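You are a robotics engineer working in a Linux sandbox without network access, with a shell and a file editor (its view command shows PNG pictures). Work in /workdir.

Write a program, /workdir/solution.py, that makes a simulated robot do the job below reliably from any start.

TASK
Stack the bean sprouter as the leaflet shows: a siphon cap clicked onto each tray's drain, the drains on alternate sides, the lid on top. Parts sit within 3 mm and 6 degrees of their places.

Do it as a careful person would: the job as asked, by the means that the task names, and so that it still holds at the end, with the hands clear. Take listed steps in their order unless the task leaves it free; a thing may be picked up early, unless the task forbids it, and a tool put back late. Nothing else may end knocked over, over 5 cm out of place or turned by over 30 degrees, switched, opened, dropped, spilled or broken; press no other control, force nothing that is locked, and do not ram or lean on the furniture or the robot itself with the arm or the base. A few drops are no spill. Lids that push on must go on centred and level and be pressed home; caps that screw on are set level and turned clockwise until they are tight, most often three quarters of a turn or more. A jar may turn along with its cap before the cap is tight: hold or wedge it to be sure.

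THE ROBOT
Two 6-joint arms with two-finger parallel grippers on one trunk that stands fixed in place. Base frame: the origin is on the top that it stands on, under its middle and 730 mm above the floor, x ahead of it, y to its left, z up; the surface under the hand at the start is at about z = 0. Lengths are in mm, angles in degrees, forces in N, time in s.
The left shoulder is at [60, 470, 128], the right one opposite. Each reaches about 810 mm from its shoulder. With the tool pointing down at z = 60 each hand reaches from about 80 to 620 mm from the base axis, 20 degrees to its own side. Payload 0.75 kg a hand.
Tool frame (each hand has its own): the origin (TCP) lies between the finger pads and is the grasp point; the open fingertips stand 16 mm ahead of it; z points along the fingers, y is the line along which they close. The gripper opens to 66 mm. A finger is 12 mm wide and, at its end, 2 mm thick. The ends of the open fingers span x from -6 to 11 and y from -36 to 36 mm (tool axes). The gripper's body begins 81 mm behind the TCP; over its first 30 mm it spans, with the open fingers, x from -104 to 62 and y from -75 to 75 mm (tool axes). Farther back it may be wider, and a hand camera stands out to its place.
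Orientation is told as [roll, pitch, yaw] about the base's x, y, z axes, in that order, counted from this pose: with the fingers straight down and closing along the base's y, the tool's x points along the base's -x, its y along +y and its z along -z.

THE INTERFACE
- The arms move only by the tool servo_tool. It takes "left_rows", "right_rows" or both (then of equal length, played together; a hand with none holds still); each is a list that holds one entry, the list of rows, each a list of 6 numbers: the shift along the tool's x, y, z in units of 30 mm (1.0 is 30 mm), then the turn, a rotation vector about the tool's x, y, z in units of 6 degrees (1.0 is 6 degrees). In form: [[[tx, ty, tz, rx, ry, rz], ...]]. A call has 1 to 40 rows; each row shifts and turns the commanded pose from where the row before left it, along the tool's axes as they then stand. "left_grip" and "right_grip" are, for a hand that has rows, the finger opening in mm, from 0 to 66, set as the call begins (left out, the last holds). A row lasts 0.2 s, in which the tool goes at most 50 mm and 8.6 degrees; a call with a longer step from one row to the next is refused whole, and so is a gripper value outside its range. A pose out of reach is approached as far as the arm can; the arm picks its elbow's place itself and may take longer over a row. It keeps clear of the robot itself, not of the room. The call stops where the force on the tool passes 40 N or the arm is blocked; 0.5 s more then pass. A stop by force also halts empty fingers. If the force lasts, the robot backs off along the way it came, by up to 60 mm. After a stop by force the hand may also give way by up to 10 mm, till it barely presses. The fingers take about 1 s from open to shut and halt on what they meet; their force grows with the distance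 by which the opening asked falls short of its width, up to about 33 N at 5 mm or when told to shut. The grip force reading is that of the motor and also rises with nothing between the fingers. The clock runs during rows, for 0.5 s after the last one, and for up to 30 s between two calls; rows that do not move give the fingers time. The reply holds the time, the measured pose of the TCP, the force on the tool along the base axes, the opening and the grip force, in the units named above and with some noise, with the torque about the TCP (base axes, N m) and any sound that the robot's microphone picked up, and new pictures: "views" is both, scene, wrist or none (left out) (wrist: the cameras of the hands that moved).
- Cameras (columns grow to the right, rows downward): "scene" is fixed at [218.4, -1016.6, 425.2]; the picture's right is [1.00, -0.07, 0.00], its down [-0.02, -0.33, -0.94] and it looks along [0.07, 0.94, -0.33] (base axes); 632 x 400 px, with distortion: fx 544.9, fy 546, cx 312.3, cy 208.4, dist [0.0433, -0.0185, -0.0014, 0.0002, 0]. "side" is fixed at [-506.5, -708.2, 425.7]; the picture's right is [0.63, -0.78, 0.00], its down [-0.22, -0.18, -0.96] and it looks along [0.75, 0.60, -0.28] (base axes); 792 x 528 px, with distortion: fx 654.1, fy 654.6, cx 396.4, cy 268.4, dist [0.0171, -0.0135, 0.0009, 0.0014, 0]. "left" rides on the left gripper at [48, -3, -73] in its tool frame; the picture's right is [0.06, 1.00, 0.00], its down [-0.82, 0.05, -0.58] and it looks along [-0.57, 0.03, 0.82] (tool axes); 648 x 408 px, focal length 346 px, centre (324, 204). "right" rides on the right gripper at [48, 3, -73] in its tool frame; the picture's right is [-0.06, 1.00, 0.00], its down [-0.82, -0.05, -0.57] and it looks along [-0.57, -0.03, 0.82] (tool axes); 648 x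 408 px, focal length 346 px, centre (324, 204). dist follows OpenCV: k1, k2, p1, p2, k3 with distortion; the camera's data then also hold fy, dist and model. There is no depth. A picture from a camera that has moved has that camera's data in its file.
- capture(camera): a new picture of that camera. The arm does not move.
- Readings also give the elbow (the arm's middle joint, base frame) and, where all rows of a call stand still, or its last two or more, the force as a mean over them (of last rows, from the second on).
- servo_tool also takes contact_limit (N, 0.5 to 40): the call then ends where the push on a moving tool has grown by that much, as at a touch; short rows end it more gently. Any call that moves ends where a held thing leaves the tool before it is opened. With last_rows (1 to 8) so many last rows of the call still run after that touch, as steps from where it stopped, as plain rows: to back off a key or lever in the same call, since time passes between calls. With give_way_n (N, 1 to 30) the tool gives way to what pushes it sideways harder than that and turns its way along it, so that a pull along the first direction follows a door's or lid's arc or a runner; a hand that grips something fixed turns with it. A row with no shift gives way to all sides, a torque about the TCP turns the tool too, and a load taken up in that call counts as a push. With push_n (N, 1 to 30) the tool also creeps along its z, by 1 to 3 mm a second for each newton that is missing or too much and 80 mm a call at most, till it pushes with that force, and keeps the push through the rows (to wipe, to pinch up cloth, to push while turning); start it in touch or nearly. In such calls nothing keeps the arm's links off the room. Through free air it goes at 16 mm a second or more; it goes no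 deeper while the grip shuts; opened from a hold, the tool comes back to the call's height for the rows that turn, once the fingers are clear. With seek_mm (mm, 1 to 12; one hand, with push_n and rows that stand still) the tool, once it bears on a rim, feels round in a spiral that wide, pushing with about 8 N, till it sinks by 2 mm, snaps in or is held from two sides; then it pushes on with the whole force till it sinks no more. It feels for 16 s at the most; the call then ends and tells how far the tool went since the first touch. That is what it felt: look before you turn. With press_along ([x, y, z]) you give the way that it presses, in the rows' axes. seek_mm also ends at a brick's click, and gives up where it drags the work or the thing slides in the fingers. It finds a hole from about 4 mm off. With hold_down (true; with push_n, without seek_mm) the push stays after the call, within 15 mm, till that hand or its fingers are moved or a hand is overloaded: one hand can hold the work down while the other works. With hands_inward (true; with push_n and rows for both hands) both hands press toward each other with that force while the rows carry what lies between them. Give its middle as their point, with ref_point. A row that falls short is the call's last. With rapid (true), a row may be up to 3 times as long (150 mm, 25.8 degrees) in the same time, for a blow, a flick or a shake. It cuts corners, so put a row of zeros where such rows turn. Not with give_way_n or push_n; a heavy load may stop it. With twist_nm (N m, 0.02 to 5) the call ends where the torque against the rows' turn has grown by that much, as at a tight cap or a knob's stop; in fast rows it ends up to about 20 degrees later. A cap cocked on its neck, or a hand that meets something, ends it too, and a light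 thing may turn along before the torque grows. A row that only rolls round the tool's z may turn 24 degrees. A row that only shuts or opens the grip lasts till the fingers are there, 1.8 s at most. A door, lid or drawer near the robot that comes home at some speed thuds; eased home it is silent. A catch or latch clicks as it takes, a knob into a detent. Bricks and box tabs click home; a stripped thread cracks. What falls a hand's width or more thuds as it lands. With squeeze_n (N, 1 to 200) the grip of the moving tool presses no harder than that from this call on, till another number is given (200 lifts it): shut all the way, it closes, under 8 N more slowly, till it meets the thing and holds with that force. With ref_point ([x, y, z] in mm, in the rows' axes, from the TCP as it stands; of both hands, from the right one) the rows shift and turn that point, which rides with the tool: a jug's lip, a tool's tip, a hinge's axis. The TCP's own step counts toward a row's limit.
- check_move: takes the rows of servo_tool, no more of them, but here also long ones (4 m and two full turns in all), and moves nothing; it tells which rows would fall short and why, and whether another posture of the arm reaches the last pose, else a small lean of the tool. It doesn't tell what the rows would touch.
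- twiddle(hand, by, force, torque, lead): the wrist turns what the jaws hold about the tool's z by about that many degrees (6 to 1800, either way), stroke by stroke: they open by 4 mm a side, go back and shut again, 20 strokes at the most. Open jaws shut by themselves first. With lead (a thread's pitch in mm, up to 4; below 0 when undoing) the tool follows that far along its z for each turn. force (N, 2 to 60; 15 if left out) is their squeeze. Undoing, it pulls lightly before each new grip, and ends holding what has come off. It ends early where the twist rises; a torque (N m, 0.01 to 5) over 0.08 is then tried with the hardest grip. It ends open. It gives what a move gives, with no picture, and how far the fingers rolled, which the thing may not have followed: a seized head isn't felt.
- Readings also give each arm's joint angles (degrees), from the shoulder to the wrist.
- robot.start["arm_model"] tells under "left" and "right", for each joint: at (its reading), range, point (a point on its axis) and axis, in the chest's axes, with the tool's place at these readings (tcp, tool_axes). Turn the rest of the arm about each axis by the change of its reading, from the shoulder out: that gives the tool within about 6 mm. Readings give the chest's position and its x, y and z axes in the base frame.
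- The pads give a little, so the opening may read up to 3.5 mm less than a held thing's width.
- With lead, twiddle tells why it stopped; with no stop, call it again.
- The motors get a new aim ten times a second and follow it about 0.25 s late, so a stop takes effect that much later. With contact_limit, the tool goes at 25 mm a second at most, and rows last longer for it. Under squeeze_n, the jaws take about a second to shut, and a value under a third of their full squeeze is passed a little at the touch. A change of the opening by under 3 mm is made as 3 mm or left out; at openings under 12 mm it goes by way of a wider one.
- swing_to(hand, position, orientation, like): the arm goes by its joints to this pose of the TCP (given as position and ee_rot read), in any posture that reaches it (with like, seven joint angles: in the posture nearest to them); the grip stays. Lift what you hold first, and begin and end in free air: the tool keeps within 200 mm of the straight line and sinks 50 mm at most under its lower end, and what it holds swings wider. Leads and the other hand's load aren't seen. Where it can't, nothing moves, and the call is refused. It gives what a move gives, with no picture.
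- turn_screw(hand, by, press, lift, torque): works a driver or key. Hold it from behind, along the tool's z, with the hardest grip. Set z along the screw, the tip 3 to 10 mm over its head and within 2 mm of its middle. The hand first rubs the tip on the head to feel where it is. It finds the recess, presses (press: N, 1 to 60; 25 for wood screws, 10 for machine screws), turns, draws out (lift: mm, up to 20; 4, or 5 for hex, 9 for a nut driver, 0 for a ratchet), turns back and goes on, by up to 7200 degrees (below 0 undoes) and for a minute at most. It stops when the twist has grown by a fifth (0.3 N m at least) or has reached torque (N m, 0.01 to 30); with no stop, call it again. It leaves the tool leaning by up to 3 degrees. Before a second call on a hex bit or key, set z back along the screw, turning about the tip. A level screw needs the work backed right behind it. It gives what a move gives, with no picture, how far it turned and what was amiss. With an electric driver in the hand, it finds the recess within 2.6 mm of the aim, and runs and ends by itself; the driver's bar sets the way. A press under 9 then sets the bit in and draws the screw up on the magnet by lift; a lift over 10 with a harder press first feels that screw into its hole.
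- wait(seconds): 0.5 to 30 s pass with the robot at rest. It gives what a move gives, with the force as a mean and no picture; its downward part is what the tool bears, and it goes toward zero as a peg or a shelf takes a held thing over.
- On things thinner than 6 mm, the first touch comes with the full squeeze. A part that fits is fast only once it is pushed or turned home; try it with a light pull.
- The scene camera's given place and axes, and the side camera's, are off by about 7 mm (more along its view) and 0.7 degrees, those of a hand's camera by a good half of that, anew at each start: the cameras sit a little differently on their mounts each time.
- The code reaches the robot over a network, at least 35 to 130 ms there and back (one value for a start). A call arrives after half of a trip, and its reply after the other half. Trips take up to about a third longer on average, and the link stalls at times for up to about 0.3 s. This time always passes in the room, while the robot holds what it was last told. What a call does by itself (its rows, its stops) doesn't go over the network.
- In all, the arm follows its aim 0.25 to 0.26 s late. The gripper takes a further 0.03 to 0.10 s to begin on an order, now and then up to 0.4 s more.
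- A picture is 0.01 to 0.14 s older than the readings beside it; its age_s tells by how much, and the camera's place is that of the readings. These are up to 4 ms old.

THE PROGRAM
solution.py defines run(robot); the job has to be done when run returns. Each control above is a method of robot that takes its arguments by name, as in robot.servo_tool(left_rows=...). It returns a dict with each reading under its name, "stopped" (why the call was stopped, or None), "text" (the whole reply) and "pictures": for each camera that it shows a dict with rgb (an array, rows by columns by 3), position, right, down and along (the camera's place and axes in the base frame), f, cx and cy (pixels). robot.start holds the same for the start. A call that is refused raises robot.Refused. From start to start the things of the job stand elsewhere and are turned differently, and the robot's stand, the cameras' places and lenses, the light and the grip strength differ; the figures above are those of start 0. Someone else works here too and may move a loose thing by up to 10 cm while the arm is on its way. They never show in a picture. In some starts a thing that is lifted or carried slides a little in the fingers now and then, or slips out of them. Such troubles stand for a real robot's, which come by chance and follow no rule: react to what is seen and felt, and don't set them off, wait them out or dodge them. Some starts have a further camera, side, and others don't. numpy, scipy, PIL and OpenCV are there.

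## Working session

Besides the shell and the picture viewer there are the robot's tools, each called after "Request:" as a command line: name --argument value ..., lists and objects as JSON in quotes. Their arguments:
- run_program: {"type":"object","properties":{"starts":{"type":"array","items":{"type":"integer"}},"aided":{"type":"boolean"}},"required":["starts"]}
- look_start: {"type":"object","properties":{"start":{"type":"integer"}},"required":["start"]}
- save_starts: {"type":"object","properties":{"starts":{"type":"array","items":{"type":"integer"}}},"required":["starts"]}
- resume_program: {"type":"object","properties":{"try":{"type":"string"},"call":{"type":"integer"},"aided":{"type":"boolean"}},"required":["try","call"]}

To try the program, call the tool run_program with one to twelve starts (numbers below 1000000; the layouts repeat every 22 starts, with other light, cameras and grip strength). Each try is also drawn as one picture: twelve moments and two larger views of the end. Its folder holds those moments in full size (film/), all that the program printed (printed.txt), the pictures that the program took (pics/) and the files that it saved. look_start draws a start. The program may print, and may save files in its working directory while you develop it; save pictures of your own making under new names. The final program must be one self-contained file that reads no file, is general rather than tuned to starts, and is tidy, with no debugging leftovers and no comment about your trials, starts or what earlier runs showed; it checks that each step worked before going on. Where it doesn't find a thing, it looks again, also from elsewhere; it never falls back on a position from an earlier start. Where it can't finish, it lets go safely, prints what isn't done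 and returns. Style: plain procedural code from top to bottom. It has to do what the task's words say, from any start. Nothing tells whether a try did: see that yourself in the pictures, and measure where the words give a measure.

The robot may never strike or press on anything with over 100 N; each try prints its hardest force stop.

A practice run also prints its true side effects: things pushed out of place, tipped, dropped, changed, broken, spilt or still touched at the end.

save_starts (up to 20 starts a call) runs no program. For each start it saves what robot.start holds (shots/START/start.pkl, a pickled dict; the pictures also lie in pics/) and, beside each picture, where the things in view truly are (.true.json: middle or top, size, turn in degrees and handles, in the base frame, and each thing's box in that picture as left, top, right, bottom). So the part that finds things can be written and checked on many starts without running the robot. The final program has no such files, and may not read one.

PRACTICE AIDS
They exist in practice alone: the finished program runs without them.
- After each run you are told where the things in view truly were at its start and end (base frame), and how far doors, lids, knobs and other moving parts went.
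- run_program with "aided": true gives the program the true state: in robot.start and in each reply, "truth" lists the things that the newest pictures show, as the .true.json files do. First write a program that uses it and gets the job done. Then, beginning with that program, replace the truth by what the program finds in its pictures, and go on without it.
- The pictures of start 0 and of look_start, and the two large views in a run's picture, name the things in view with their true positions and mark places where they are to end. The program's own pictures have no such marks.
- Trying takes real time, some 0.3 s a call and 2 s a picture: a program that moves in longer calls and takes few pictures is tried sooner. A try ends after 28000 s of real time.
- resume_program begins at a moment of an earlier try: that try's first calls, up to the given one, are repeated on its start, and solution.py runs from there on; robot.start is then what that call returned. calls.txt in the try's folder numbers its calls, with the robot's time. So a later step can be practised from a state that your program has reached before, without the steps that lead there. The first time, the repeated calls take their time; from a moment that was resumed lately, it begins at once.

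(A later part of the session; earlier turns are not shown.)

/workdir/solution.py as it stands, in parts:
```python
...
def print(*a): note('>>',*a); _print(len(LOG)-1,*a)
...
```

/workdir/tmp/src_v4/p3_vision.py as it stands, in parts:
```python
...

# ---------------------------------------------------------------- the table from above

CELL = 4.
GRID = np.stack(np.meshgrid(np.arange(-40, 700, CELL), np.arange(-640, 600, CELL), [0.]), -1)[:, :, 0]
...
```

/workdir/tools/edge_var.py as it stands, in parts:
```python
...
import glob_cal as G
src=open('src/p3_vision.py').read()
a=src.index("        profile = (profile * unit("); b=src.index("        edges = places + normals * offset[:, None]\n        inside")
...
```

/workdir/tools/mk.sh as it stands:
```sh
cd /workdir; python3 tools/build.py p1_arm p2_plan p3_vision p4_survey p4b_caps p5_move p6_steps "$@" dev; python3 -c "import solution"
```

Request:
run_program --starts '[0,1,6,11,12,13,14,15]' --aided true

```text
start 0: the program crashed; ended at 96 s after 46 calls; force stops 0; side effects: none; picture: runs/026_start0/film.png
truly, at the start (base frame, mm): sprouter drip dish middle [234.0, 12.0, 23.0], turned -96.0 degrees; green sprouting tray middle [270.0, 222.0, 23.0], turned 108.0 degrees; yellow sprouting tray middle [278.0, 425.0, 23.0], turned 146.0 degrees; orange sprouting tray middle [323.0, -176.0, 23.0], turned 4.0 degrees; vented sprouter lid middle [461.0, -394.0, 15.0], turned -126.0 degrees; siphon cap middle [161.0, -363.0, 9.0], turned 109.0 degrees; siphon cap middle [156.0, -197.0, 9.0], turned -35.0 degrees; siphon cap middle [143.0, -295.0, 9.0], turned 27.0 degrees; peg rack middle [278.0, -278.0, 9.0], turned -90.0 degrees; leaflet middle [525.0, -16.0, 133.0], turned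 -92.0 degrees
truly, at the end (base frame, mm): sprouter drip dish middle [234.0, 12.0, 23.0], turned -96.0 degrees; green sprouting tray middle [270.0, 222.0, 23.0], turned 108.0 degrees; yellow sprouting tray middle [278.0, 425.0, 23.0], turned 146.0 degrees; orange sprouting tray middle [323.0, -176.0, 23.0], turned 4.0 degrees; vented sprouter lid middle [461.0, -394.0, 15.0], turned -126.0 degrees; siphon cap middle [161.0, -363.0, 9.0], turned 109.0 degrees; siphon cap middle [156.0, -197.0, 9.0], turned -35.0 degrees; siphon cap middle [143.0, -295.0, 9.0], turned 27.0 degrees; peg rack middle [278.0, -278.0, 9.0], turned -90.0 degrees; red plug middle [245.0, -670.0, 8.0], turned -90.0 degrees; red lead middle [124.0, -710.0, 3.0]
Traceback (most recent call last):
  File "solution.py", line 1894, in run
    try: _run(Logged(r))
         ~~~~^^^^^^^^^^^
  File "solution.py", line 1852, in run
    persist(step, name)
    ~~~~~~~^^^^^^^^^^^^
  File "solution.py", line 1824, in persist
    return step(name)
  File "solution.py", line 1339, in survey
    make_sense_of(views)
    ~~~~~~~~~~~~~^^^^^^^
  File "solution.py", line 863, in make_sense_of
    area = table_area(views)
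  File "solution.py", line 809, in table_area
    bare = cv2.morphologyEx((map_of(views, 'table', (0,)) > .3).astype(np.uint8), cv2.MORPH_OPEN, np.ones((7, 7)))
                             ~~~~~~^^^^^^^^^^^^^^^^^^^^^^
  File "solution.py", line 740, in map_of
    maps = np.array([from_above(view, kind, heights) for view in views])
                     ^^^^^^^^^^
NameError: name 'from_above' is not defined

start 1: the program crashed; ended at 98 s after 46 calls; force stops 0; side effects: none; picture: runs/026_start1/film.png
truly, at the start (base frame, mm): sprouter drip dish middle [221.0, 3.0, 23.0], turned 165.0 degrees; green sprouting tray middle [277.0, 182.0, 23.0], turned -30.0 degrees; yellow sprouting tray middle [364.0, 403.0, 23.0], turned -31.0 degrees; orange sprouting tray middle [153.0, -151.0, 23.0], turned 179.0 degrees; vented sprouter lid middle [361.0, -450.0, 15.0], turned -161.0 degrees; siphon cap middle [299.0, -280.0, 14.0], turned 22.0 degrees; siphon cap middle [367.0, -52.0, 9.0], turned 53.0 degrees; siphon cap middle [167.0, -356.0, 9.0], turned -7.0 degrees; peg rack middle [219.0, -291.0, 9.0], turned -83.0 degrees; leaflet middle [539.0, -33.0, 133.0], turned -101.0 degrees
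truly, at the end (base frame, mm): sprouter drip dish middle [221.0, 3.0, 23.0], turned 165.0 degrees; green sprouting tray middle [277.0, 182.0, 23.0], turned -30.0 degrees; yellow sprouting tray middle [364.0, 403.0, 23.0], turned -31.0 degrees; orange sprouting tray middle [153.0, -151.0, 23.0], turned 179.0 degrees; vented sprouter lid middle [361.0, -450.0, 15.0], turned -161.0 degrees; siphon cap middle [299.0, -280.0, 14.0], turned 22.0 degrees; siphon cap middle [367.0, -52.0, 9.0], turned 53.0 degrees; siphon cap middle [167.0, -356.0, 9.0], turned -7.0 degrees; peg rack middle [219.0, -291.0, 9.0], turned -83.0 degrees; red plug middle [245.0, -670.0, 8.0], turned -90.0 degrees; red plug middle [245.0, -750.0, 8.0], turned -90.0 degrees; red lead middle [124.0, -710.0, 3.0]
Traceback (most recent call last):
  File "solution.py", line 1894, in run
    try: _run(Logged(r))
         ~~~~^^^^^^^^^^^
  File "solution.py", line 1852, in run
    persist(step, name)
    ~~~~~~~^^^^^^^^^^^^
  File "solution.py", line 1824, in persist
    return step(name)
  File "solution.py", line 1339, in survey
    make_sense_of(views)
    ~~~~~~~~~~~~~^^^^^^^
  File "solution.py", line 863, in make_sense_of
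    area = table_area(views)
  File "solution.py", line 809, in table_area
    bare = cv2.morphologyEx((map_of(views, 'table', (0,)) > .3).astype(np.uint8), cv2.MORPH_OPEN, np.ones((7, 7)))
                             ~~~~~~^^^^^^^^^^^^^^^^^^^^^^
  File "solution.py", line 740, in map_of
    maps = np.array([from_above(view, kind, heights) for view in views])
                     ^^^^^^^^^^
NameError: name 'from_above' is not defined

start 6: the program crashed; ended at 99 s after 46 calls; force stops 0; side effects: none; picture: runs/026_start6/film.png
truly, at the start (base frame, mm): sprouter drip dish middle [200.0, -8.0, 23.0], turned -12.0 degrees; green sprouting tray middle [288.0, 158.0, 23.0], turned 170.0 degrees; yellow sprouting tray middle [236.0, 321.0, 23.0], turned 4.0 degrees; orange sprouting tray middle [224.0, -182.0, 23.0], turned 0.0 degrees; vented sprouter lid middle [277.0, -458.0, 15.0], turned -32.0 degrees; siphon cap middle [331.0, -43.0, 9.0], turned -82.0 degrees; siphon cap middle [137.0, -306.0, 9.0], turned -30.0 degrees; siphon cap middle [382.0, -243.0, 9.0], turned 15.0 degrees; leaflet middle [536.0, -6.0, 133.0], turned -84.0 degrees; peg rack middle [278.0, -278.0, 9.0], turned -90.0 degrees
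truly, at the end (base frame, mm): sprouter drip dish middle [200.0, -8.0, 23.0], turned -12.0 degrees; green sprouting tray middle [288.0, 158.0, 23.0], turned 170.0 degrees; yellow sprouting tray middle [236.0, 321.0, 23.0], turned 4.0 degrees; orange sprouting tray middle [224.0, -182.0, 23.0], turned 0.0 degrees; vented sprouter lid middle [277.0, -458.0, 15.0], turned -32.0 degrees; siphon cap middle [331.0, -43.0, 9.0], turned -82.0 degrees; siphon cap middle [137.0, -306.0, 9.0], turned -30.0 degrees; siphon cap middle [382.0, -243.0, 9.0], turned 15.0 degrees; peg rack middle [278.0, -278.0, 9.0], turned -90.0 degrees; red plug middle [245.0, -670.0, 8.0], turned -90.0 degrees; red plug middle [245.0, -750.0, 8.0], turned -90.0 degrees; red lead middle [124.0, -710.0, 3.0]
Traceback (most recent call last):
  File "solution.py", line 1894, in run
    try: _run(Logged(r))
         ~~~~^^^^^^^^^^^
  File "solution.py", line 1852, in run
    persist(step, name)
    ~~~~~~~^^^^^^^^^^^^
  File "solution.py", line 1824, in persist
    return step(name)
  File "solution.py", line 1339, in survey
    make_sense_of(views)
    ~~~~~~~~~~~~~^^^^^^^
  File "solution.py", line 863, in make_sense_of
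    area = table_area(views)
  File "solution.py", line 809, in table_area
    bare = cv2.morphologyEx((map_of(views, 'table', (0,)) > .3).astype(np.uint8), cv2.MORPH_OPEN, np.ones((7, 7)))
                             ~~~~~~^^^^^^^^^^^^^^^^^^^^^^
  File "solution.py", line 740, in map_of
    maps = np.array([from_above(view, kind, heights) for view in views])
                     ^^^^^^^^^^
NameError: name 'from_above' is not defined

start 11: the program crashed; ended at 99 s after 46 calls; force stops 0; side effects: none; picture: runs/026_start11/film.png
truly, at the start (base frame, mm): sprouter drip dish middle [194.0, 38.0, 23.0], turned 70.0 degrees; green sprouting tray middle [280.0, 318.0, 23.0], turned -108.0 degrees; yellow sprouting tray middle [464.0, 321.0, 23.0], turned 115.0 degrees; orange sprouting tray middle [314.0, -144.0, 23.0], turned 1.0 degrees; vented sprouter lid middle [362.0, -424.0, 15.0], turned -61.0 degrees; siphon cap middle [162.0, -163.0, 9.0], turned -114.0 degrees; siphon cap middle [334.0, -44.0, 9.0], turned -72.0 degrees; siphon cap middle [275.0, -269.0, 9.0], turned 37.0 degrees; peg rack middle [177.0, -288.0, 9.0], turned -56.0 degrees; leaflet middle [541.0, -55.0, 133.0], turned -100.0 degrees
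truly, at the end (base frame, mm): sprouter drip dish middle [194.0, 38.0, 23.0], turned 70.0 degrees; green sprouting tray middle [280.0, 318.0, 23.0], turned -108.0 degrees; yellow sprouting tray middle [464.0, 321.0, 23.0], turned 115.0 degrees; orange sprouting tray middle [314.0, -144.0, 23.0], turned 1.0 degrees; vented sprouter lid middle [362.0, -424.0, 15.0], turned -61.0 degrees; siphon cap middle [162.0, -163.0, 9.0], turned -114.0 degrees; siphon cap middle [334.0, -44.0, 9.0], turned -72.0 degrees; siphon cap middle [275.0, -269.0, 9.0], turned 37.0 degrees; peg rack middle [177.0, -288.0, 9.0], turned -56.0 degrees; red plug middle [245.0, -670.0, 8.0], turned -90.0 degrees; red plug middle [245.0, -750.0, 8.0], turned -90.0 degrees; red lead middle [124.0, -710.0, 3.0]
Traceback (most recent call last):
  File "solution.py", line 1894, in run
    try: _run(Logged(r))
         ~~~~^^^^^^^^^^^
  File "solution.py", line 1852, in run
    persist(step, name)
    ~~~~~~~^^^^^^^^^^^^
  File "solution.py", line 1824, in persist
    return step(name)
  File "solution.py", line 1339, in survey
    make_sense_of(views)
    ~~~~~~~~~~~~~^^^^^^^
  File "solution.py", line 863, in make_sense_of
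    area = table_area(views)
  File "solution.py", line 809, in table_area
    bare = cv2.morphologyEx((map_of(views, 'table', (0,)) > .3).astype(np.uint8), cv2.MORPH_OPEN, np.ones((7, 7)))
                             ~~~~~~^^^^^^^^^^^^^^^^^^^^^^
  File "solution.py", line 740, in map_of
    maps = np.array([from_above(view, kind, heights) for view in views])
                     ^^^^^^^^^^
NameError: name 'from_above' is not defined

start 12: the program crashed; ended at 92 s after 46 calls; force stops 0; side effects: none; picture: runs/026_start12/film.png
truly, at the start (base frame, mm): sprouter drip dish middle [187.0, -32.0, 23.0], turned -79.0 degrees; green sprouting tray middle [279.0, 133.0, 23.0], turned 7.0 degrees; yellow sprouting tray middle [273.0, 352.0, 23.0], turned 46.0 degrees; orange sprouting tray middle [288.0, -220.0, 23.0], turned -12.0 degrees; vented sprouter lid middle [269.0, -488.0, 15.0], turned -70.0 degrees; siphon cap middle [173.0, -152.0, 9.0], turned -62.0 degrees; siphon cap middle [176.0, -264.0, 9.0], turned 69.0 degrees; siphon cap middle [136.0, -208.0, 9.0], turned -109.0 degrees; peg rack middle [278.0, -328.0, 9.0], turned -90.0 degrees
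truly, at the end (base frame, mm): sprouter drip dish middle [187.0, -32.0, 23.0], turned -79.0 degrees; green sprouting tray middle [279.0, 133.0, 23.0], turned 7.0 degrees; yellow sprouting tray middle [273.0, 352.0, 23.0], turned 46.0 degrees; orange sprouting tray middle [288.0, -220.0, 23.0], turned -12.0 degrees; vented sprouter lid middle [269.0, -488.0, 15.0], turned -70.0 degrees; siphon cap middle [173.0, -152.0, 9.0], turned -62.0 degrees; siphon cap middle [176.0, -264.0, 9.0], turned 69.0 degrees; siphon cap middle [136.0, -208.0, 9.0], turned -109.0 degrees; peg rack middle [278.0, -328.0, 9.0], turned -90.0 degrees; red plug middle [245.0, -720.0, 8.0], turned -90.0 degrees; red lead middle [124.0, -760.0, 3.0]; red plug middle [245.0, -800.0, 8.0], turned -90.0 degrees
Traceback (most recent call last):
  File "solution.py", line 1894, in run
    try: _run(Logged(r))
         ~~~~^^^^^^^^^^^
  File "solution.py", line 1852, in run
    persist(step, name)
    ~~~~~~~^^^^^^^^^^^^
  File "solution.py", line 1824, in persist
    return step(name)
  File "solution.py", line 1339, in survey
    make_sense_of(views)
    ~~~~~~~~~~~~~^^^^^^^
  File "solution.py", line 863, in make_sense_of
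    area = table_area(views)
  File "solution.py", line 809, in table_area
    bare = cv2.morphologyEx((map_of(views, 'table', (0,)) > .3).astype(np.uint8), cv2.MORPH_OPEN, np.ones((7, 7)))
                             ~~~~~~^^^^^^^^^^^^^^^^^^^^^^
  File "solution.py", line 740, in map_of
    maps = np.array([from_above(view, kind, heights) for view in views])
                     ^^^^^^^^^^
NameError: name 'from_above' is not defined

start 13: the program crashed; ended at 98 s after 46 calls; force stops 0; side effects: none; picture: runs/026_start13/film.png
truly, at the start (base frame, mm): sprouter drip dish middle [283.0, -2.0, 23.0], turned -1.0 degrees; green sprouting tray middle [160.0, 188.0, 23.0], turned -102.0 degrees; yellow sprouting tray middle [317.0, 458.0, 23.0], turned 89.0 degrees; orange sprouting tray middle [274.0, -152.0, 23.0], turned -1.0 degrees; vented sprouter lid middle [427.0, -297.0, 15.0], turned -88.0 degrees; siphon cap middle [168.0, -134.0, 9.0], turned 99.0 degrees; siphon cap middle [167.0, -357.0, 9.0], turned -158.0 degrees; siphon cap middle [387.0, -6.0, 9.0], turned -172.0 degrees; peg rack middle [278.0, -278.0, 9.0], turned -90.0 degrees; leaflet middle [525.0, 107.0, 133.0], turned -87.0 degrees
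truly, at the end (base frame, mm): sprouter drip dish middle [283.0, -2.0, 23.0], turned -1.0 degrees; green sprouting tray middle [160.0, 188.0, 23.0], turned -102.0 degrees; yellow sprouting tray middle [317.0, 458.0, 23.0], turned 89.0 degrees; orange sprouting tray middle [274.0, -152.0, 23.0], turned -1.0 degrees; vented sprouter lid middle [427.0, -297.0, 15.0], turned -88.0 degrees; siphon cap middle [168.0, -134.0, 9.0], turned 99.0 degrees; siphon cap middle [167.0, -357.0, 9.0], turned -158.0 degrees; siphon cap middle [387.0, -6.0, 9.0], turned -172.0 degrees; peg rack middle [278.0, -278.0, 9.0], turned -90.0 degrees; red plug middle [245.0, -670.0, 8.0], turned -90.0 degrees; red lead middle [124.0, -710.0, 3.0]
Traceback (most recent call last):
  File "solution.py", line 1894, in run
    try: _run(Logged(r))
         ~~~~^^^^^^^^^^^
  File "solution.py", line 1852, in run
    persist(step, name)
    ~~~~~~~^^^^^^^^^^^^
  File "solution.py", line 1824, in persist
    return step(name)
  File "solution.py", line 1339, in survey
    make_sense_of(views)
    ~~~~~~~~~~~~~^^^^^^^
  File "solution.py", line 863, in make_sense_of
    area = table_area(views)
  File "solution.py", line 809, in table_area
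    bare = cv2.morphologyEx((map_of(views, 'table', (0,)) > .3).astype(np.uint8), cv2.MORPH_OPEN, np.ones((7, 7)))
                             ~~~~~~^^^^^^^^^^^^^^^^^^^^^^
  File "solution.py", line 740, in map_of
    maps = np.array([from_above(view, kind, heights) for view in views])
                     ^^^^^^^^^^
NameError: name 'from_above' is not defined

start 14: the program crashed; ended at 96 s after 46 calls; force stops 0; side effects: none; picture: runs/026_start14/film.png
truly, at the start (base frame, mm): sprouter drip dish middle [135.0, 14.0, 23.0], turned -99.0 degrees; green sprouting tray middle [275.0, 195.0, 23.0], turned 13.0 degrees; yellow sprouting tray middle [327.0, 379.0, 23.0], turned -161.0 degrees; orange sprouting tray middle [302.0, -149.0, 23.0], turned -5.0 degrees; vented sprouter lid middle [390.0, -444.0, 15.0], turned -115.0 degrees; siphon cap middle [387.0, -317.0, 9.0], turned 146.0 degrees; siphon cap middle [137.0, -264.0, 9.0], turned -5.0 degrees; siphon cap middle [416.0, -264.0, 9.0], turned -49.0 degrees; leaflet middle [500.0, -20.0, 133.0], turned -90.0 degrees; peg rack middle [278.0, -278.0, 9.0], turned -90.0 degrees; red plug middle [245.0, -670.0, 8.0], turned -90.0 degrees
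truly, at the end (base frame, mm): sprouter drip dish middle [135.0, 14.0, 23.0], turned -99.0 degrees; green sprouting tray middle [275.0, 195.0, 23.0], turned 13.0 degrees; yellow sprouting tray middle [327.0, 379.0, 23.0], turned -161.0 degrees; orange sprouting tray middle [302.0, -149.0, 23.0], turned -5.0 degrees; vented sprouter lid middle [390.0, -444.0, 15.0], turned -115.0 degrees; siphon cap middle [387.0, -317.0, 9.0], turned 146.0 degrees; siphon cap middle [137.0, -264.0, 9.0], turned -5.0 degrees; siphon cap middle [416.0, -264.0, 9.0], turned -49.0 degrees; peg rack middle [278.0, -278.0, 9.0], turned -90.0 degrees; red plug middle [245.0, -670.0, 8.0], turned -90.0 degrees; red plug middle [245.0, -750.0, 8.0], turned -90.0 degrees; red lead middle [124.0, -710.0, 3.0]
Traceback (most recent call last):
  File "solution.py", line 1894, in run
    try: _run(Logged(r))
         ~~~~^^^^^^^^^^^
  File "solution.py", line 1852, in run
    persist(step, name)
    ~~~~~~~^^^^^^^^^^^^
  File "solution.py", line 1824, in persist
    return step(name)
  File "solution.py", line 1339, in survey
    make_sense_of(views)
    ~~~~~~~~~~~~~^^^^^^^
  File "solution.py", line 863, in make_sense_of
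    area = table_area(views)
  File "solution.py", line 809, in table_area
    bare = cv2.morphologyEx((map_of(views, 'table', (0,)) > .3).astype(np.uint8), cv2.MORPH_OPEN, np.ones((7, 7)))
                             ~~~~~~^^^^^^^^^^^^^^^^^^^^^^
  File "solution.py", line 740, in map_of
    maps = np.array([from_above(view, kind, heights) for view in views])
                     ^^^^^^^^^^
NameError: name 'from_above' is not defined

start 15: the program crashed; ended at 97 s after 46 calls; force stops 0; side effects: none; picture: runs/026_start15/film.png
truly, at the start (base frame, mm): sprouter drip dish middle [258.0, 10.0, 23.0], turned -90.0 degrees; green sprouting tray middle [250.0, 192.0, 23.0], turned -24.0 degrees; yellow sprouting tray middle [317.0, 441.0, 23.0], turned 126.0 degrees; orange sprouting tray middle [266.0, -169.0, 23.0], turned 173.0 degrees; vented sprouter lid middle [370.0, -419.0, 15.0], turned 123.0 degrees; siphon cap middle [170.0, -306.0, 19.0], turned -118.0 degrees; siphon cap middle [151.0, 14.0, 9.0], turned -48.0 degrees; siphon cap middle [378.0, -155.0, 9.0], turned 49.0 degrees; leaflet middle [537.0, -12.0, 133.0], turned -98.0 degrees; peg rack middle [156.0, -292.0, 9.0], turned -100.0 degrees
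truly, at the end (base frame, mm): sprouter drip dish middle [258.0, 10.0, 23.0], turned -90.0 degrees; green sprouting tray middle [250.0, 192.0, 23.0], turned -24.0 degrees; yellow sprouting tray middle [317.0, 441.0, 23.0], turned 126.0 degrees; orange sprouting tray middle [266.0, -169.0, 23.0], turned 173.0 degrees; vented sprouter lid middle [370.0, -419.0, 15.0], turned 123.0 degrees; siphon cap middle [170.0, -306.0, 19.0], turned -118.0 degrees; siphon cap middle [151.0, 14.0, 9.0], turned -48.0 degrees; siphon cap middle [378.0, -155.0, 9.0], turned 49.0 degrees; red plug middle [245.0, -670.0, 8.0], turned -90.0 degrees; peg rack middle [156.0, -292.0, 9.0], turned -100.0 degrees; red plug middle [245.0, -750.0, 8.0], turned -90.0 degrees; red lead middle [124.0, -710.0, 3.0]
Traceback (most recent call last):
  File "solution.py", line 1894, in run
    try: _run(Logged(r))
         ~~~~^^^^^^^^^^^
  File "solution.py", line 1852, in run
    persist(step, name)
    ~~~~~~~^^^^^^^^^^^^
  File "solution.py", line 1824, in persist
    return step(name)
  File "solution.py", line 1339, in survey
    make_sense_of(views)
    ~~~~~~~~~~~~~^^^^^^^
  File "solution.py", line 863, in make_sense_of
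    area = table_area(views)
  File "solution.py", line 809, in table_area
    bare = cv2.morphologyEx((map_of(views, 'table', (0,)) > .3).astype(np.uint8), cv2.MORPH_OPEN, np.ones((7, 7)))
                             ~~~~~~^^^^^^^^^^^^^^^^^^^^^^
  File "solution.py", line 740, in map_of
    maps = np.array([from_above(view, kind, heights) for view in views])
                     ^^^^^^^^^^
NameError: name 'from_above' is not defined
```

```bash
cd /workdir; export OMP_NUM_THREADS=1; python3 - <<'E'
s=open('tmp/src_v4/p3_vision.py').read(); i=s.index('\n\n# ---------------------------------------------------------------- the table from above')
open('src/p3_vision.py','a').write(s[i:])
E
cat > tools/lint.py <<'E'
import ast,builtins,sys,symtable
src=open('/workdir/solution.py').read(); top=symtable.symtable(src,'s','exec'); tree=ast.parse(src)
defined={s.get_name() for s in top.get_symbols() if s.is_assigned() or s.is_imported() or s.is_namespace()}|set(dir(builtins))
used={n.id for n in ast.walk(tree) if isinstance(n,ast.Name) and isinstance(n.ctx,ast.Load)}
def walk(t):
    for s in t.get_symbols():
        if s.is_global() and s.is_referenced() and s.get_name() not in defined: print('UNDEFINED',s.get_name(),'in',t.get_name())
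    for c in t.get_children(): walk(c)
walk(top)
if len(sys.argv)>1:
    print('unused globals:',sorted(defined-used-set(dir(builtins))))
    for f in ast.walk(tree):
        if isinstance(f,ast.FunctionDef):
            ld={n.id for n in ast.walk(f) if isinstance(n,ast.Name) and isinstance(n.ctx,ast.Load)}
            st={n.id for n in ast.walk(f) if isinstance(n,ast.Name) and isinstance(n.ctx,ast.Store)}|{a.arg for a in f.args.args}
            if st-ld-{'_'}: print('unused in',f.name,st-ld-{'_'})
E
echo 'python3 tools/lint.py' >> tools/mk.sh; sh tools/mk.sh; rm -rf runs/026_*; grep -c "def " solution.py
```

```text
176
```

Request:
run_program --starts '[0,1,6,11,12,13,14,15]' --aided true

```text
start 0: the program ran to its end; ended at 1164 s after 508 calls; force stops 0; side effects: none; picture: runs/027_start0/film.png
truly, at the start (base frame, mm): sprouter drip dish middle [234.0, 12.0, 23.0], turned -96.0 degrees; green sprouting tray middle [270.0, 222.0, 23.0], turned 108.0 degrees; yellow sprouting tray middle [278.0, 425.0, 23.0], turned 146.0 degrees; orange sprouting tray middle [323.0, -176.0, 23.0], turned 4.0 degrees; vented sprouter lid middle [461.0, -394.0, 15.0], turned -126.0 degrees; siphon cap middle [161.0, -363.0, 9.0], turned 109.0 degrees; siphon cap middle [156.0, -197.0, 9.0], turned -35.0 degrees; siphon cap middle [143.0, -295.0, 9.0], turned 27.0 degrees; peg rack middle [278.0, -278.0, 9.0], turned -90.0 degrees; leaflet middle [525.0, -16.0, 133.0], turned -92.0 degrees
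truly, at the end (base frame, mm): sprouter drip dish middle [234.0, 12.0, 23.0], turned -96.0 degrees; green sprouting tray middle [233.0, 13.0, 62.0], turned -96.0 degrees; yellow sprouting tray middle [233.0, 13.0, 102.0], turned 84.0 degrees; orange sprouting tray middle [232.0, 12.0, 142.0], turned -96.0 degrees; vented sprouter lid middle [231.0, 12.0, 174.0], turned -96.0 degrees; siphon cap middle [229.0, -32.0, 60.0], turned 84.0 degrees; siphon cap middle [238.0, 57.0, 100.0], turned -40.0 degrees; red plug middle [245.0, -670.0, 8.0], turned -90.0 degrees; peg rack middle [278.0, -278.0, 9.0], turned -90.0 degrees; red lead middle [124.0, -710.0, 3.0]
59 Trying again: the left arm was stopped: stopped in row 6 (left hand): the held thing left the tool; the commanded pose is now the measured one.
200 Trying again: the yellow does not go into its seat.
212 Trying again: yellow is not where it was.
236 Trying again: the left arm was stopped: stopped in row 9 (left hand): the held thing left the tool; the commanded pose is now the measured one.
508 The sprouter is stacked.

start 1: the program ran to its end; ended at 950 s after 462 calls; force stops 0; side effects: none; picture: runs/027_start1/film.png
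truly, at the start (base frame, mm): sprouter drip dish middle [221.0, 3.0, 23.0], turned 165.0 degrees; green sprouting tray middle [277.0, 182.0, 23.0], turned -30.0 degrees; yellow sprouting tray middle [364.0, 403.0, 23.0], turned -31.0 degrees; orange sprouting tray middle [153.0, -151.0, 23.0], turned 179.0 degrees; vented sprouter lid middle [361.0, -450.0, 15.0], turned -161.0 degrees; siphon cap middle [299.0, -280.0, 14.0], turned 22.0 degrees; siphon cap middle [367.0, -52.0, 9.0], turned 53.0 degrees; siphon cap middle [167.0, -356.0, 9.0], turned -7.0 degrees; peg rack middle [219.0, -291.0, 9.0], turned -83.0 degrees; leaflet middle [539.0, -33.0, 133.0], turned -101.0 degrees
truly, at the end (base frame, mm): sprouter drip dish middle [221.0, 3.0, 23.0], turned 166.0 degrees; green sprouting tray middle [221.0, 3.0, 62.0], turned 165.0 degrees; yellow sprouting tray middle [222.0, 3.0, 102.0], turned -15.0 degrees; orange sprouting tray middle [223.0, 3.0, 142.0], turned 165.0 degrees; vented sprouter lid middle [222.0, 4.0, 174.0], turned -14.0 degrees; siphon cap middle [179.0, 14.0, 140.0], turned -116.0 degrees; siphon cap middle [178.0, 15.0, 60.0], turned 109.0 degrees; siphon cap middle [266.0, -8.0, 100.0], turned 107.0 degrees; peg rack middle [218.0, -292.0, 9.0], turned -83.0 degrees; red plug middle [245.0, -670.0, 8.0], turned -90.0 degrees; red plug middle [245.0, -750.0, 8.0], turned -90.0 degrees; red lead middle [124.0, -710.0, 3.0]
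111 Trying again: cap0 is not where it was.
462 The sprouter is stacked.

start 6: the program ran to its end; ended at 973 s after 460 calls; force stops 0; side effects: none; picture: runs/027_start6/film.png
truly, at the start (base frame, mm): sprouter drip dish middle [200.0, -8.0, 23.0], turned -12.0 degrees; green sprouting tray middle [288.0, 158.0, 23.0], turned 170.0 degrees; yellow sprouting tray middle [236.0, 321.0, 23.0], turned 4.0 degrees; orange sprouting tray middle [224.0, -182.0, 23.0], turned 0.0 degrees; vented sprouter lid middle [277.0, -458.0, 15.0], turned -32.0 degrees; siphon cap middle [331.0, -43.0, 9.0], turned -82.0 degrees; siphon cap middle [137.0, -306.0, 9.0], turned -30.0 degrees; siphon cap middle [382.0, -243.0, 9.0], turned 15.0 degrees; leaflet middle [536.0, -6.0, 133.0], turned -84.0 degrees; peg rack middle [278.0, -278.0, 9.0], turned -90.0 degrees
truly, at the end (base frame, mm): sprouter drip dish middle [199.0, -7.0, 23.0], turned -11.0 degrees; green sprouting tray middle [200.0, -8.0, 62.0], turned -11.0 degrees; yellow sprouting tray middle [200.0, -9.0, 102.0], turned 169.0 degrees; orange sprouting tray middle [200.0, -9.0, 142.0], turned -11.0 degrees; vented sprouter lid middle [199.0, -10.0, 174.0], turned -11.0 degrees; siphon cap middle [156.0, 0.0, 100.0], turned 101.0 degrees; siphon cap middle [244.0, -18.0, 140.0], turned 154.0 degrees; siphon cap middle [244.0, -17.0, 60.0], turned -88.0 degrees; peg rack middle [278.0, -278.0, 9.0], turned -90.0 degrees; red plug middle [245.0, -670.0, 8.0], turned -90.0 degrees; red plug middle [245.0, -750.0, 8.0], turned -90.0 degrees; red lead middle [124.0, -710.0, 3.0]
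233 Trying again: orange has moved.
460 The sprouter is stacked.

start 11: the program ran to its end; ended at 1024 s after 467 calls; force stops 0; side effects: none; picture: runs/027_start11/film.png
truly, at the start (base frame, mm): sprouter drip dish middle [194.0, 38.0, 23.0], turned 70.0 degrees; green sprouting tray middle [280.0, 318.0, 23.0], turned -108.0 degrees; yellow sprouting tray middle [464.0, 321.0, 23.0], turned 115.0 degrees; orange sprouting tray middle [314.0, -144.0, 23.0], turned 1.0 degrees; vented sprouter lid middle [362.0, -424.0, 15.0], turned -61.0 degrees; siphon cap middle [162.0, -163.0, 9.0], turned -114.0 degrees; siphon cap middle [334.0, -44.0, 9.0], turned -72.0 degrees; siphon cap middle [275.0, -269.0, 9.0], turned 37.0 degrees; peg rack middle [177.0, -288.0, 9.0], turned -56.0 degrees; leaflet middle [541.0, -55.0, 133.0], turned -100.0 degrees
truly, at the end (base frame, mm): sprouter drip dish middle [195.0, 37.0, 23.0], turned 70.0 degrees; green sprouting tray middle [194.0, 38.0, 62.0], turned -110.0 degrees; yellow sprouting tray middle [193.0, 39.0, 102.0], turned 70.0 degrees; orange sprouting tray middle [192.0, 39.0, 142.0], turned -110.0 degrees; vented sprouter lid middle [193.0, 40.0, 174.0], turned 70.0 degrees; siphon cap middle [177.0, -3.0, 140.0], turned 58.0 degrees; siphon cap middle [208.0, 82.0, 100.0], turned -113.0 degrees; siphon cap middle [179.0, -4.0, 60.0], turned 106.0 degrees; red plug middle [245.0, -670.0, 8.0], turned -90.0 degrees; peg rack middle [177.0, -288.0, 9.0], turned -56.0 degrees; red plug middle [245.0, -750.0, 8.0], turned -90.0 degrees; red lead middle [124.0, -710.0, 3.0]
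88 Trying again: cap0 is not where it was.
100 Trying again: cap1 is not where it was.
464 Trying again: the left hand has no free way.
464 Trying again: the left hand has no free way.
464 Trying again: the left hand has no free way.
467 The sprouter is stacked.

start 12: the program ran to its end; ended at 940 s after 478 calls; force stops 0; side effects: none; picture: runs/027_start12/film.png
truly, at the start (base frame, mm): sprouter drip dish middle [187.0, -32.0, 23.0], turned -79.0 degrees; green sprouting tray middle [279.0, 133.0, 23.0], turned 7.0 degrees; yellow sprouting tray middle [273.0, 352.0, 23.0], turned 46.0 degrees; orange sprouting tray middle [288.0, -220.0, 23.0], turned -12.0 degrees; vented sprouter lid middle [269.0, -488.0, 15.0], turned -70.0 degrees; siphon cap middle [173.0, -152.0, 9.0], turned -62.0 degrees; siphon cap middle [176.0, -264.0, 9.0], turned 69.0 degrees; siphon cap middle [136.0, -208.0, 9.0], turned -109.0 degrees; peg rack middle [278.0, -328.0, 9.0], turned -90.0 degrees
truly, at the end (base frame, mm): sprouter drip dish middle [187.0, -33.0, 23.0], turned -79.0 degrees; green sprouting tray middle [186.0, -34.0, 62.0], turned -79.0 degrees; yellow sprouting tray middle [186.0, -34.0, 102.0], turned 100.0 degrees; orange sprouting tray middle [186.0, -34.0, 142.0], turned -80.0 degrees; vented sprouter lid middle [187.0, -34.0, 174.0], turned -80.0 degrees; siphon cap middle [194.0, -78.0, 140.0], turned 42.0 degrees; siphon cap middle [178.0, 10.0, 100.0], turned 47.0 degrees; siphon cap middle [194.0, -78.0, 60.0], turned -119.0 degrees; peg rack middle [278.0, -328.0, 9.0], turned -90.0 degrees; red plug middle [245.0, -720.0, 8.0], turned -90.0 degrees; red lead middle [124.0, -760.0, 3.0]; red plug middle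 [245.0, -800.0, 8.0], turned -90.0 degrees
355 Trying again: cap0 is not where it was.
478 The sprouter is stacked.

start 13: the program ran to its end; ended at 652 s after 295 calls; force stops 0; side effects: none; picture: runs/027_start13/film.png
truly, at the start (base frame, mm): sprouter drip dish middle [283.0, -2.0, 23.0], turned -1.0 degrees; green sprouting tray middle [160.0, 188.0, 23.0], turned -102.0 degrees; yellow sprouting tray middle [317.0, 458.0, 23.0], turned 89.0 degrees; orange sprouting tray middle [274.0, -152.0, 23.0], turned -1.0 degrees; vented sprouter lid middle [427.0, -297.0, 15.0], turned -88.0 degrees; siphon cap middle [168.0, -134.0, 9.0], turned 99.0 degrees; siphon cap middle [167.0, -357.0, 9.0], turned -158.0 degrees; siphon cap middle [387.0, -6.0, 9.0], turned -172.0 degrees; peg rack middle [278.0, -278.0, 9.0], turned -90.0 degrees; leaflet middle [525.0, 107.0, 133.0], turned -87.0 degrees
truly, at the end (base frame, mm): sprouter drip dish middle [282.0, -3.0, 23.0], turned -1.0 degrees; green sprouting tray middle [282.0, -2.0, 62.0], turned -1.0 degrees; yellow sprouting tray middle [282.0, -3.0, 102.0], turned 180.0 degrees; orange sprouting tray middle [281.0, -4.0, 142.0], turned 0.0 degrees; vented sprouter lid middle [427.0, -297.0, 15.0], turned -88.0 degrees; siphon cap middle [327.0, -3.0, 60.0], turned -101.0 degrees; siphon cap middle [237.0, -3.0, 100.0], turned -39.0 degrees; siphon cap middle [387.0, -6.0, 9.0], turned -172.0 degrees; peg rack middle [278.0, -278.0, 9.0], turned -90.0 degrees; red plug middle [245.0, -670.0, 8.0], turned -90.0 degrees; red plug middle [245.0, -750.0, 8.0], turned -90.0 degrees; red lead middle [124.0, -710.0, 3.0]
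295 Giving up: no loose cap is within reach. Not done: click a cap into the orange tray; put the lid on; clear the hands.

start 14: the program ran to its end; ended at 848 s after 407 calls; force stops 0; side effects: none; picture: runs/027_start14/film.png
truly, at the start (base frame, mm): sprouter drip dish middle [135.0, 14.0, 23.0], turned -99.0 degrees; green sprouting tray middle [275.0, 195.0, 23.0], turned 13.0 degrees; yellow sprouting tray middle [327.0, 379.0, 23.0], turned -161.0 degrees; orange sprouting tray middle [302.0, -149.0, 23.0], turned -5.0 degrees; vented sprouter lid middle [390.0, -444.0, 15.0], turned -115.0 degrees; siphon cap middle [387.0, -317.0, 9.0], turned 146.0 degrees; siphon cap middle [137.0, -264.0, 9.0], turned -5.0 degrees; siphon cap middle [416.0, -264.0, 9.0], turned -49.0 degrees; leaflet middle [500.0, -20.0, 133.0], turned -90.0 degrees; peg rack middle [278.0, -278.0, 9.0], turned -90.0 degrees; red plug middle [245.0, -670.0, 8.0], turned -90.0 degrees
truly, at the end (base frame, mm): sprouter drip dish middle [136.0, 14.0, 23.0], turned -99.0 degrees; green sprouting tray middle [136.0, 13.0, 62.0], turned -99.0 degrees; yellow sprouting tray middle [137.0, 12.0, 102.0], turned 81.0 degrees; orange sprouting tray middle [137.0, 10.0, 142.0], turned -99.0 degrees; vented sprouter lid middle [137.0, 11.0, 174.0], turned -99.0 degrees; siphon cap middle [144.0, 56.0, 100.0], turned -116.0 degrees; siphon cap middle [129.0, -32.0, 60.0], turned -98.0 degrees; siphon cap middle [130.0, -34.0, 140.0], turned 114.0 degrees; red plug middle [245.0, -670.0, 8.0], turned -90.0 degrees; peg rack middle [278.0, -278.0, 9.0], turned -90.0 degrees; red plug middle [245.0, -750.0, 8.0], turned -90.0 degrees; red lead middle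 [124.0, -710.0, 3.0]
244 Trying again: the right arm was stopped: stopped in row 6 (right hand): the held thing left the tool; the commanded pose is now the measured one.
407 The sprouter is stacked.

start 15: the program ran to its end; ended at 1281 s after 577 calls; force stops 0; side effects: none; picture: runs/027_start15/film.png
truly, at the start (base frame, mm): sprouter drip dish middle [258.0, 10.0, 23.0], turned -90.0 degrees; green sprouting tray middle [250.0, 192.0, 23.0], turned -24.0 degrees; yellow sprouting tray middle [317.0, 441.0, 23.0], turned 126.0 degrees; orange sprouting tray middle [266.0, -169.0, 23.0], turned 173.0 degrees; vented sprouter lid middle [370.0, -419.0, 15.0], turned 123.0 degrees; siphon cap middle [170.0, -306.0, 19.0], turned -118.0 degrees; siphon cap middle [151.0, 14.0, 9.0], turned -48.0 degrees; siphon cap middle [378.0, -155.0, 9.0], turned 49.0 degrees; leaflet middle [537.0, -12.0, 133.0], turned -98.0 degrees; peg rack middle [156.0, -292.0, 9.0], turned -100.0 degrees
truly, at the end (base frame, mm): sprouter drip dish middle [258.0, 10.0, 23.0], turned -90.0 degrees; green sprouting tray middle [259.0, 9.0, 62.0], turned -90.0 degrees; yellow sprouting tray middle [260.0, 9.0, 102.0], turned 89.0 degrees; orange sprouting tray middle [260.0, 8.0, 142.0], turned -91.0 degrees; vented sprouter lid middle [260.0, 9.0, 174.0], turned 90.0 degrees; siphon cap middle [260.0, -37.0, 140.0], turned 34.0 degrees; siphon cap middle [259.0, -36.0, 60.0], turned 161.0 degrees; siphon cap middle [260.0, 54.0, 100.0], turned -82.0 degrees; red plug middle [245.0, -670.0, 8.0], turned -90.0 degrees; peg rack middle [156.0, -292.0, 9.0], turned -100.0 degrees; red plug middle [245.0, -750.0, 8.0], turned -90.0 degrees; red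 lead middle [124.0, -710.0, 3.0]
192 Trying again: yellow is not where it was.
427 Trying again: cap0 is not where it was.
441 Trying again: cap0 is not where it was.
452 Trying again: cap0 is not where it was.
462 Trying again: cap0 is not where it was.
472 Trying again: cap0 is not where it was.
577 The sprouter is stacked.
```

```bash
cd /workdir; for s in 0 1 6 11 12 14 15; do echo start$s; sed -n '/put the lid on/,$p' runs/027_start$s/notes.txt | grep -E "base|off" | cut -c1-150; done
```

```text
start0
480 base [None None] T[234. 12.] -1:-1 -2:-1 -2:-2 -1:-2 z174
502 base [None None] T[234. 12.] -1:1 -1:1 -2:0 -3:0 z174
502 off [ 0.4 -0.6 -1.4]
start1
434 base [None None] T[221. 3.] -1:0 0:-1 0:-1 -1:0 z174
456 base [None None] T[221. 3.] 0:0 1:0 2:0 1:1 z174
456 off [-0.1 0.5 -0.4]
start6
432 base [None None] T[199. -7.] 1:-1 2:-2 2:-3 2:-4 z174
454 base [None None] T[199. -7.] 1:-1 1:-2 1:-2 0:-3 z174
454 off [-0.5 0.6 -1.1]
start11
441 base [None None] T[195. 37.] -1:1 -1:2 -1:2 -2:1 z174
461 base [None None] T[195. 37.] -1:1 -2:2 -3:2 -2:3 z174
461 off [0.5 0.3 1.4]
start12
452 base [[194.1 -35.1] 0.26 None] T[187. -33.] -1:-1 -2:-2 -2:-1 -3:0 z175
472 base [[194.1 -34.9] 0.27 None] T[187. -33.] -1:-1 -1:-1 -1:-1 0:-1 z174
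472 off [0.1 0.3 0.9]
start14
380 base [None None] T[136. 14.] 0:-1 0:-2 0:-3 1:-3 z174
401 base [None None] T[136. 14.] 0:-1 1:-2 1:-4 1:-3 z174
401 off [ 0.4 0.9 -1.9]
start15
549 base [None None] T[258. 10.] 1:-1 2:-1 3:-1 3:-1 z175
571 base [None None] T[258. 10.] 1:-1 2:-1 2:-2 2:-1 z174
571 off [-0.6 0.5 -2.4]
```

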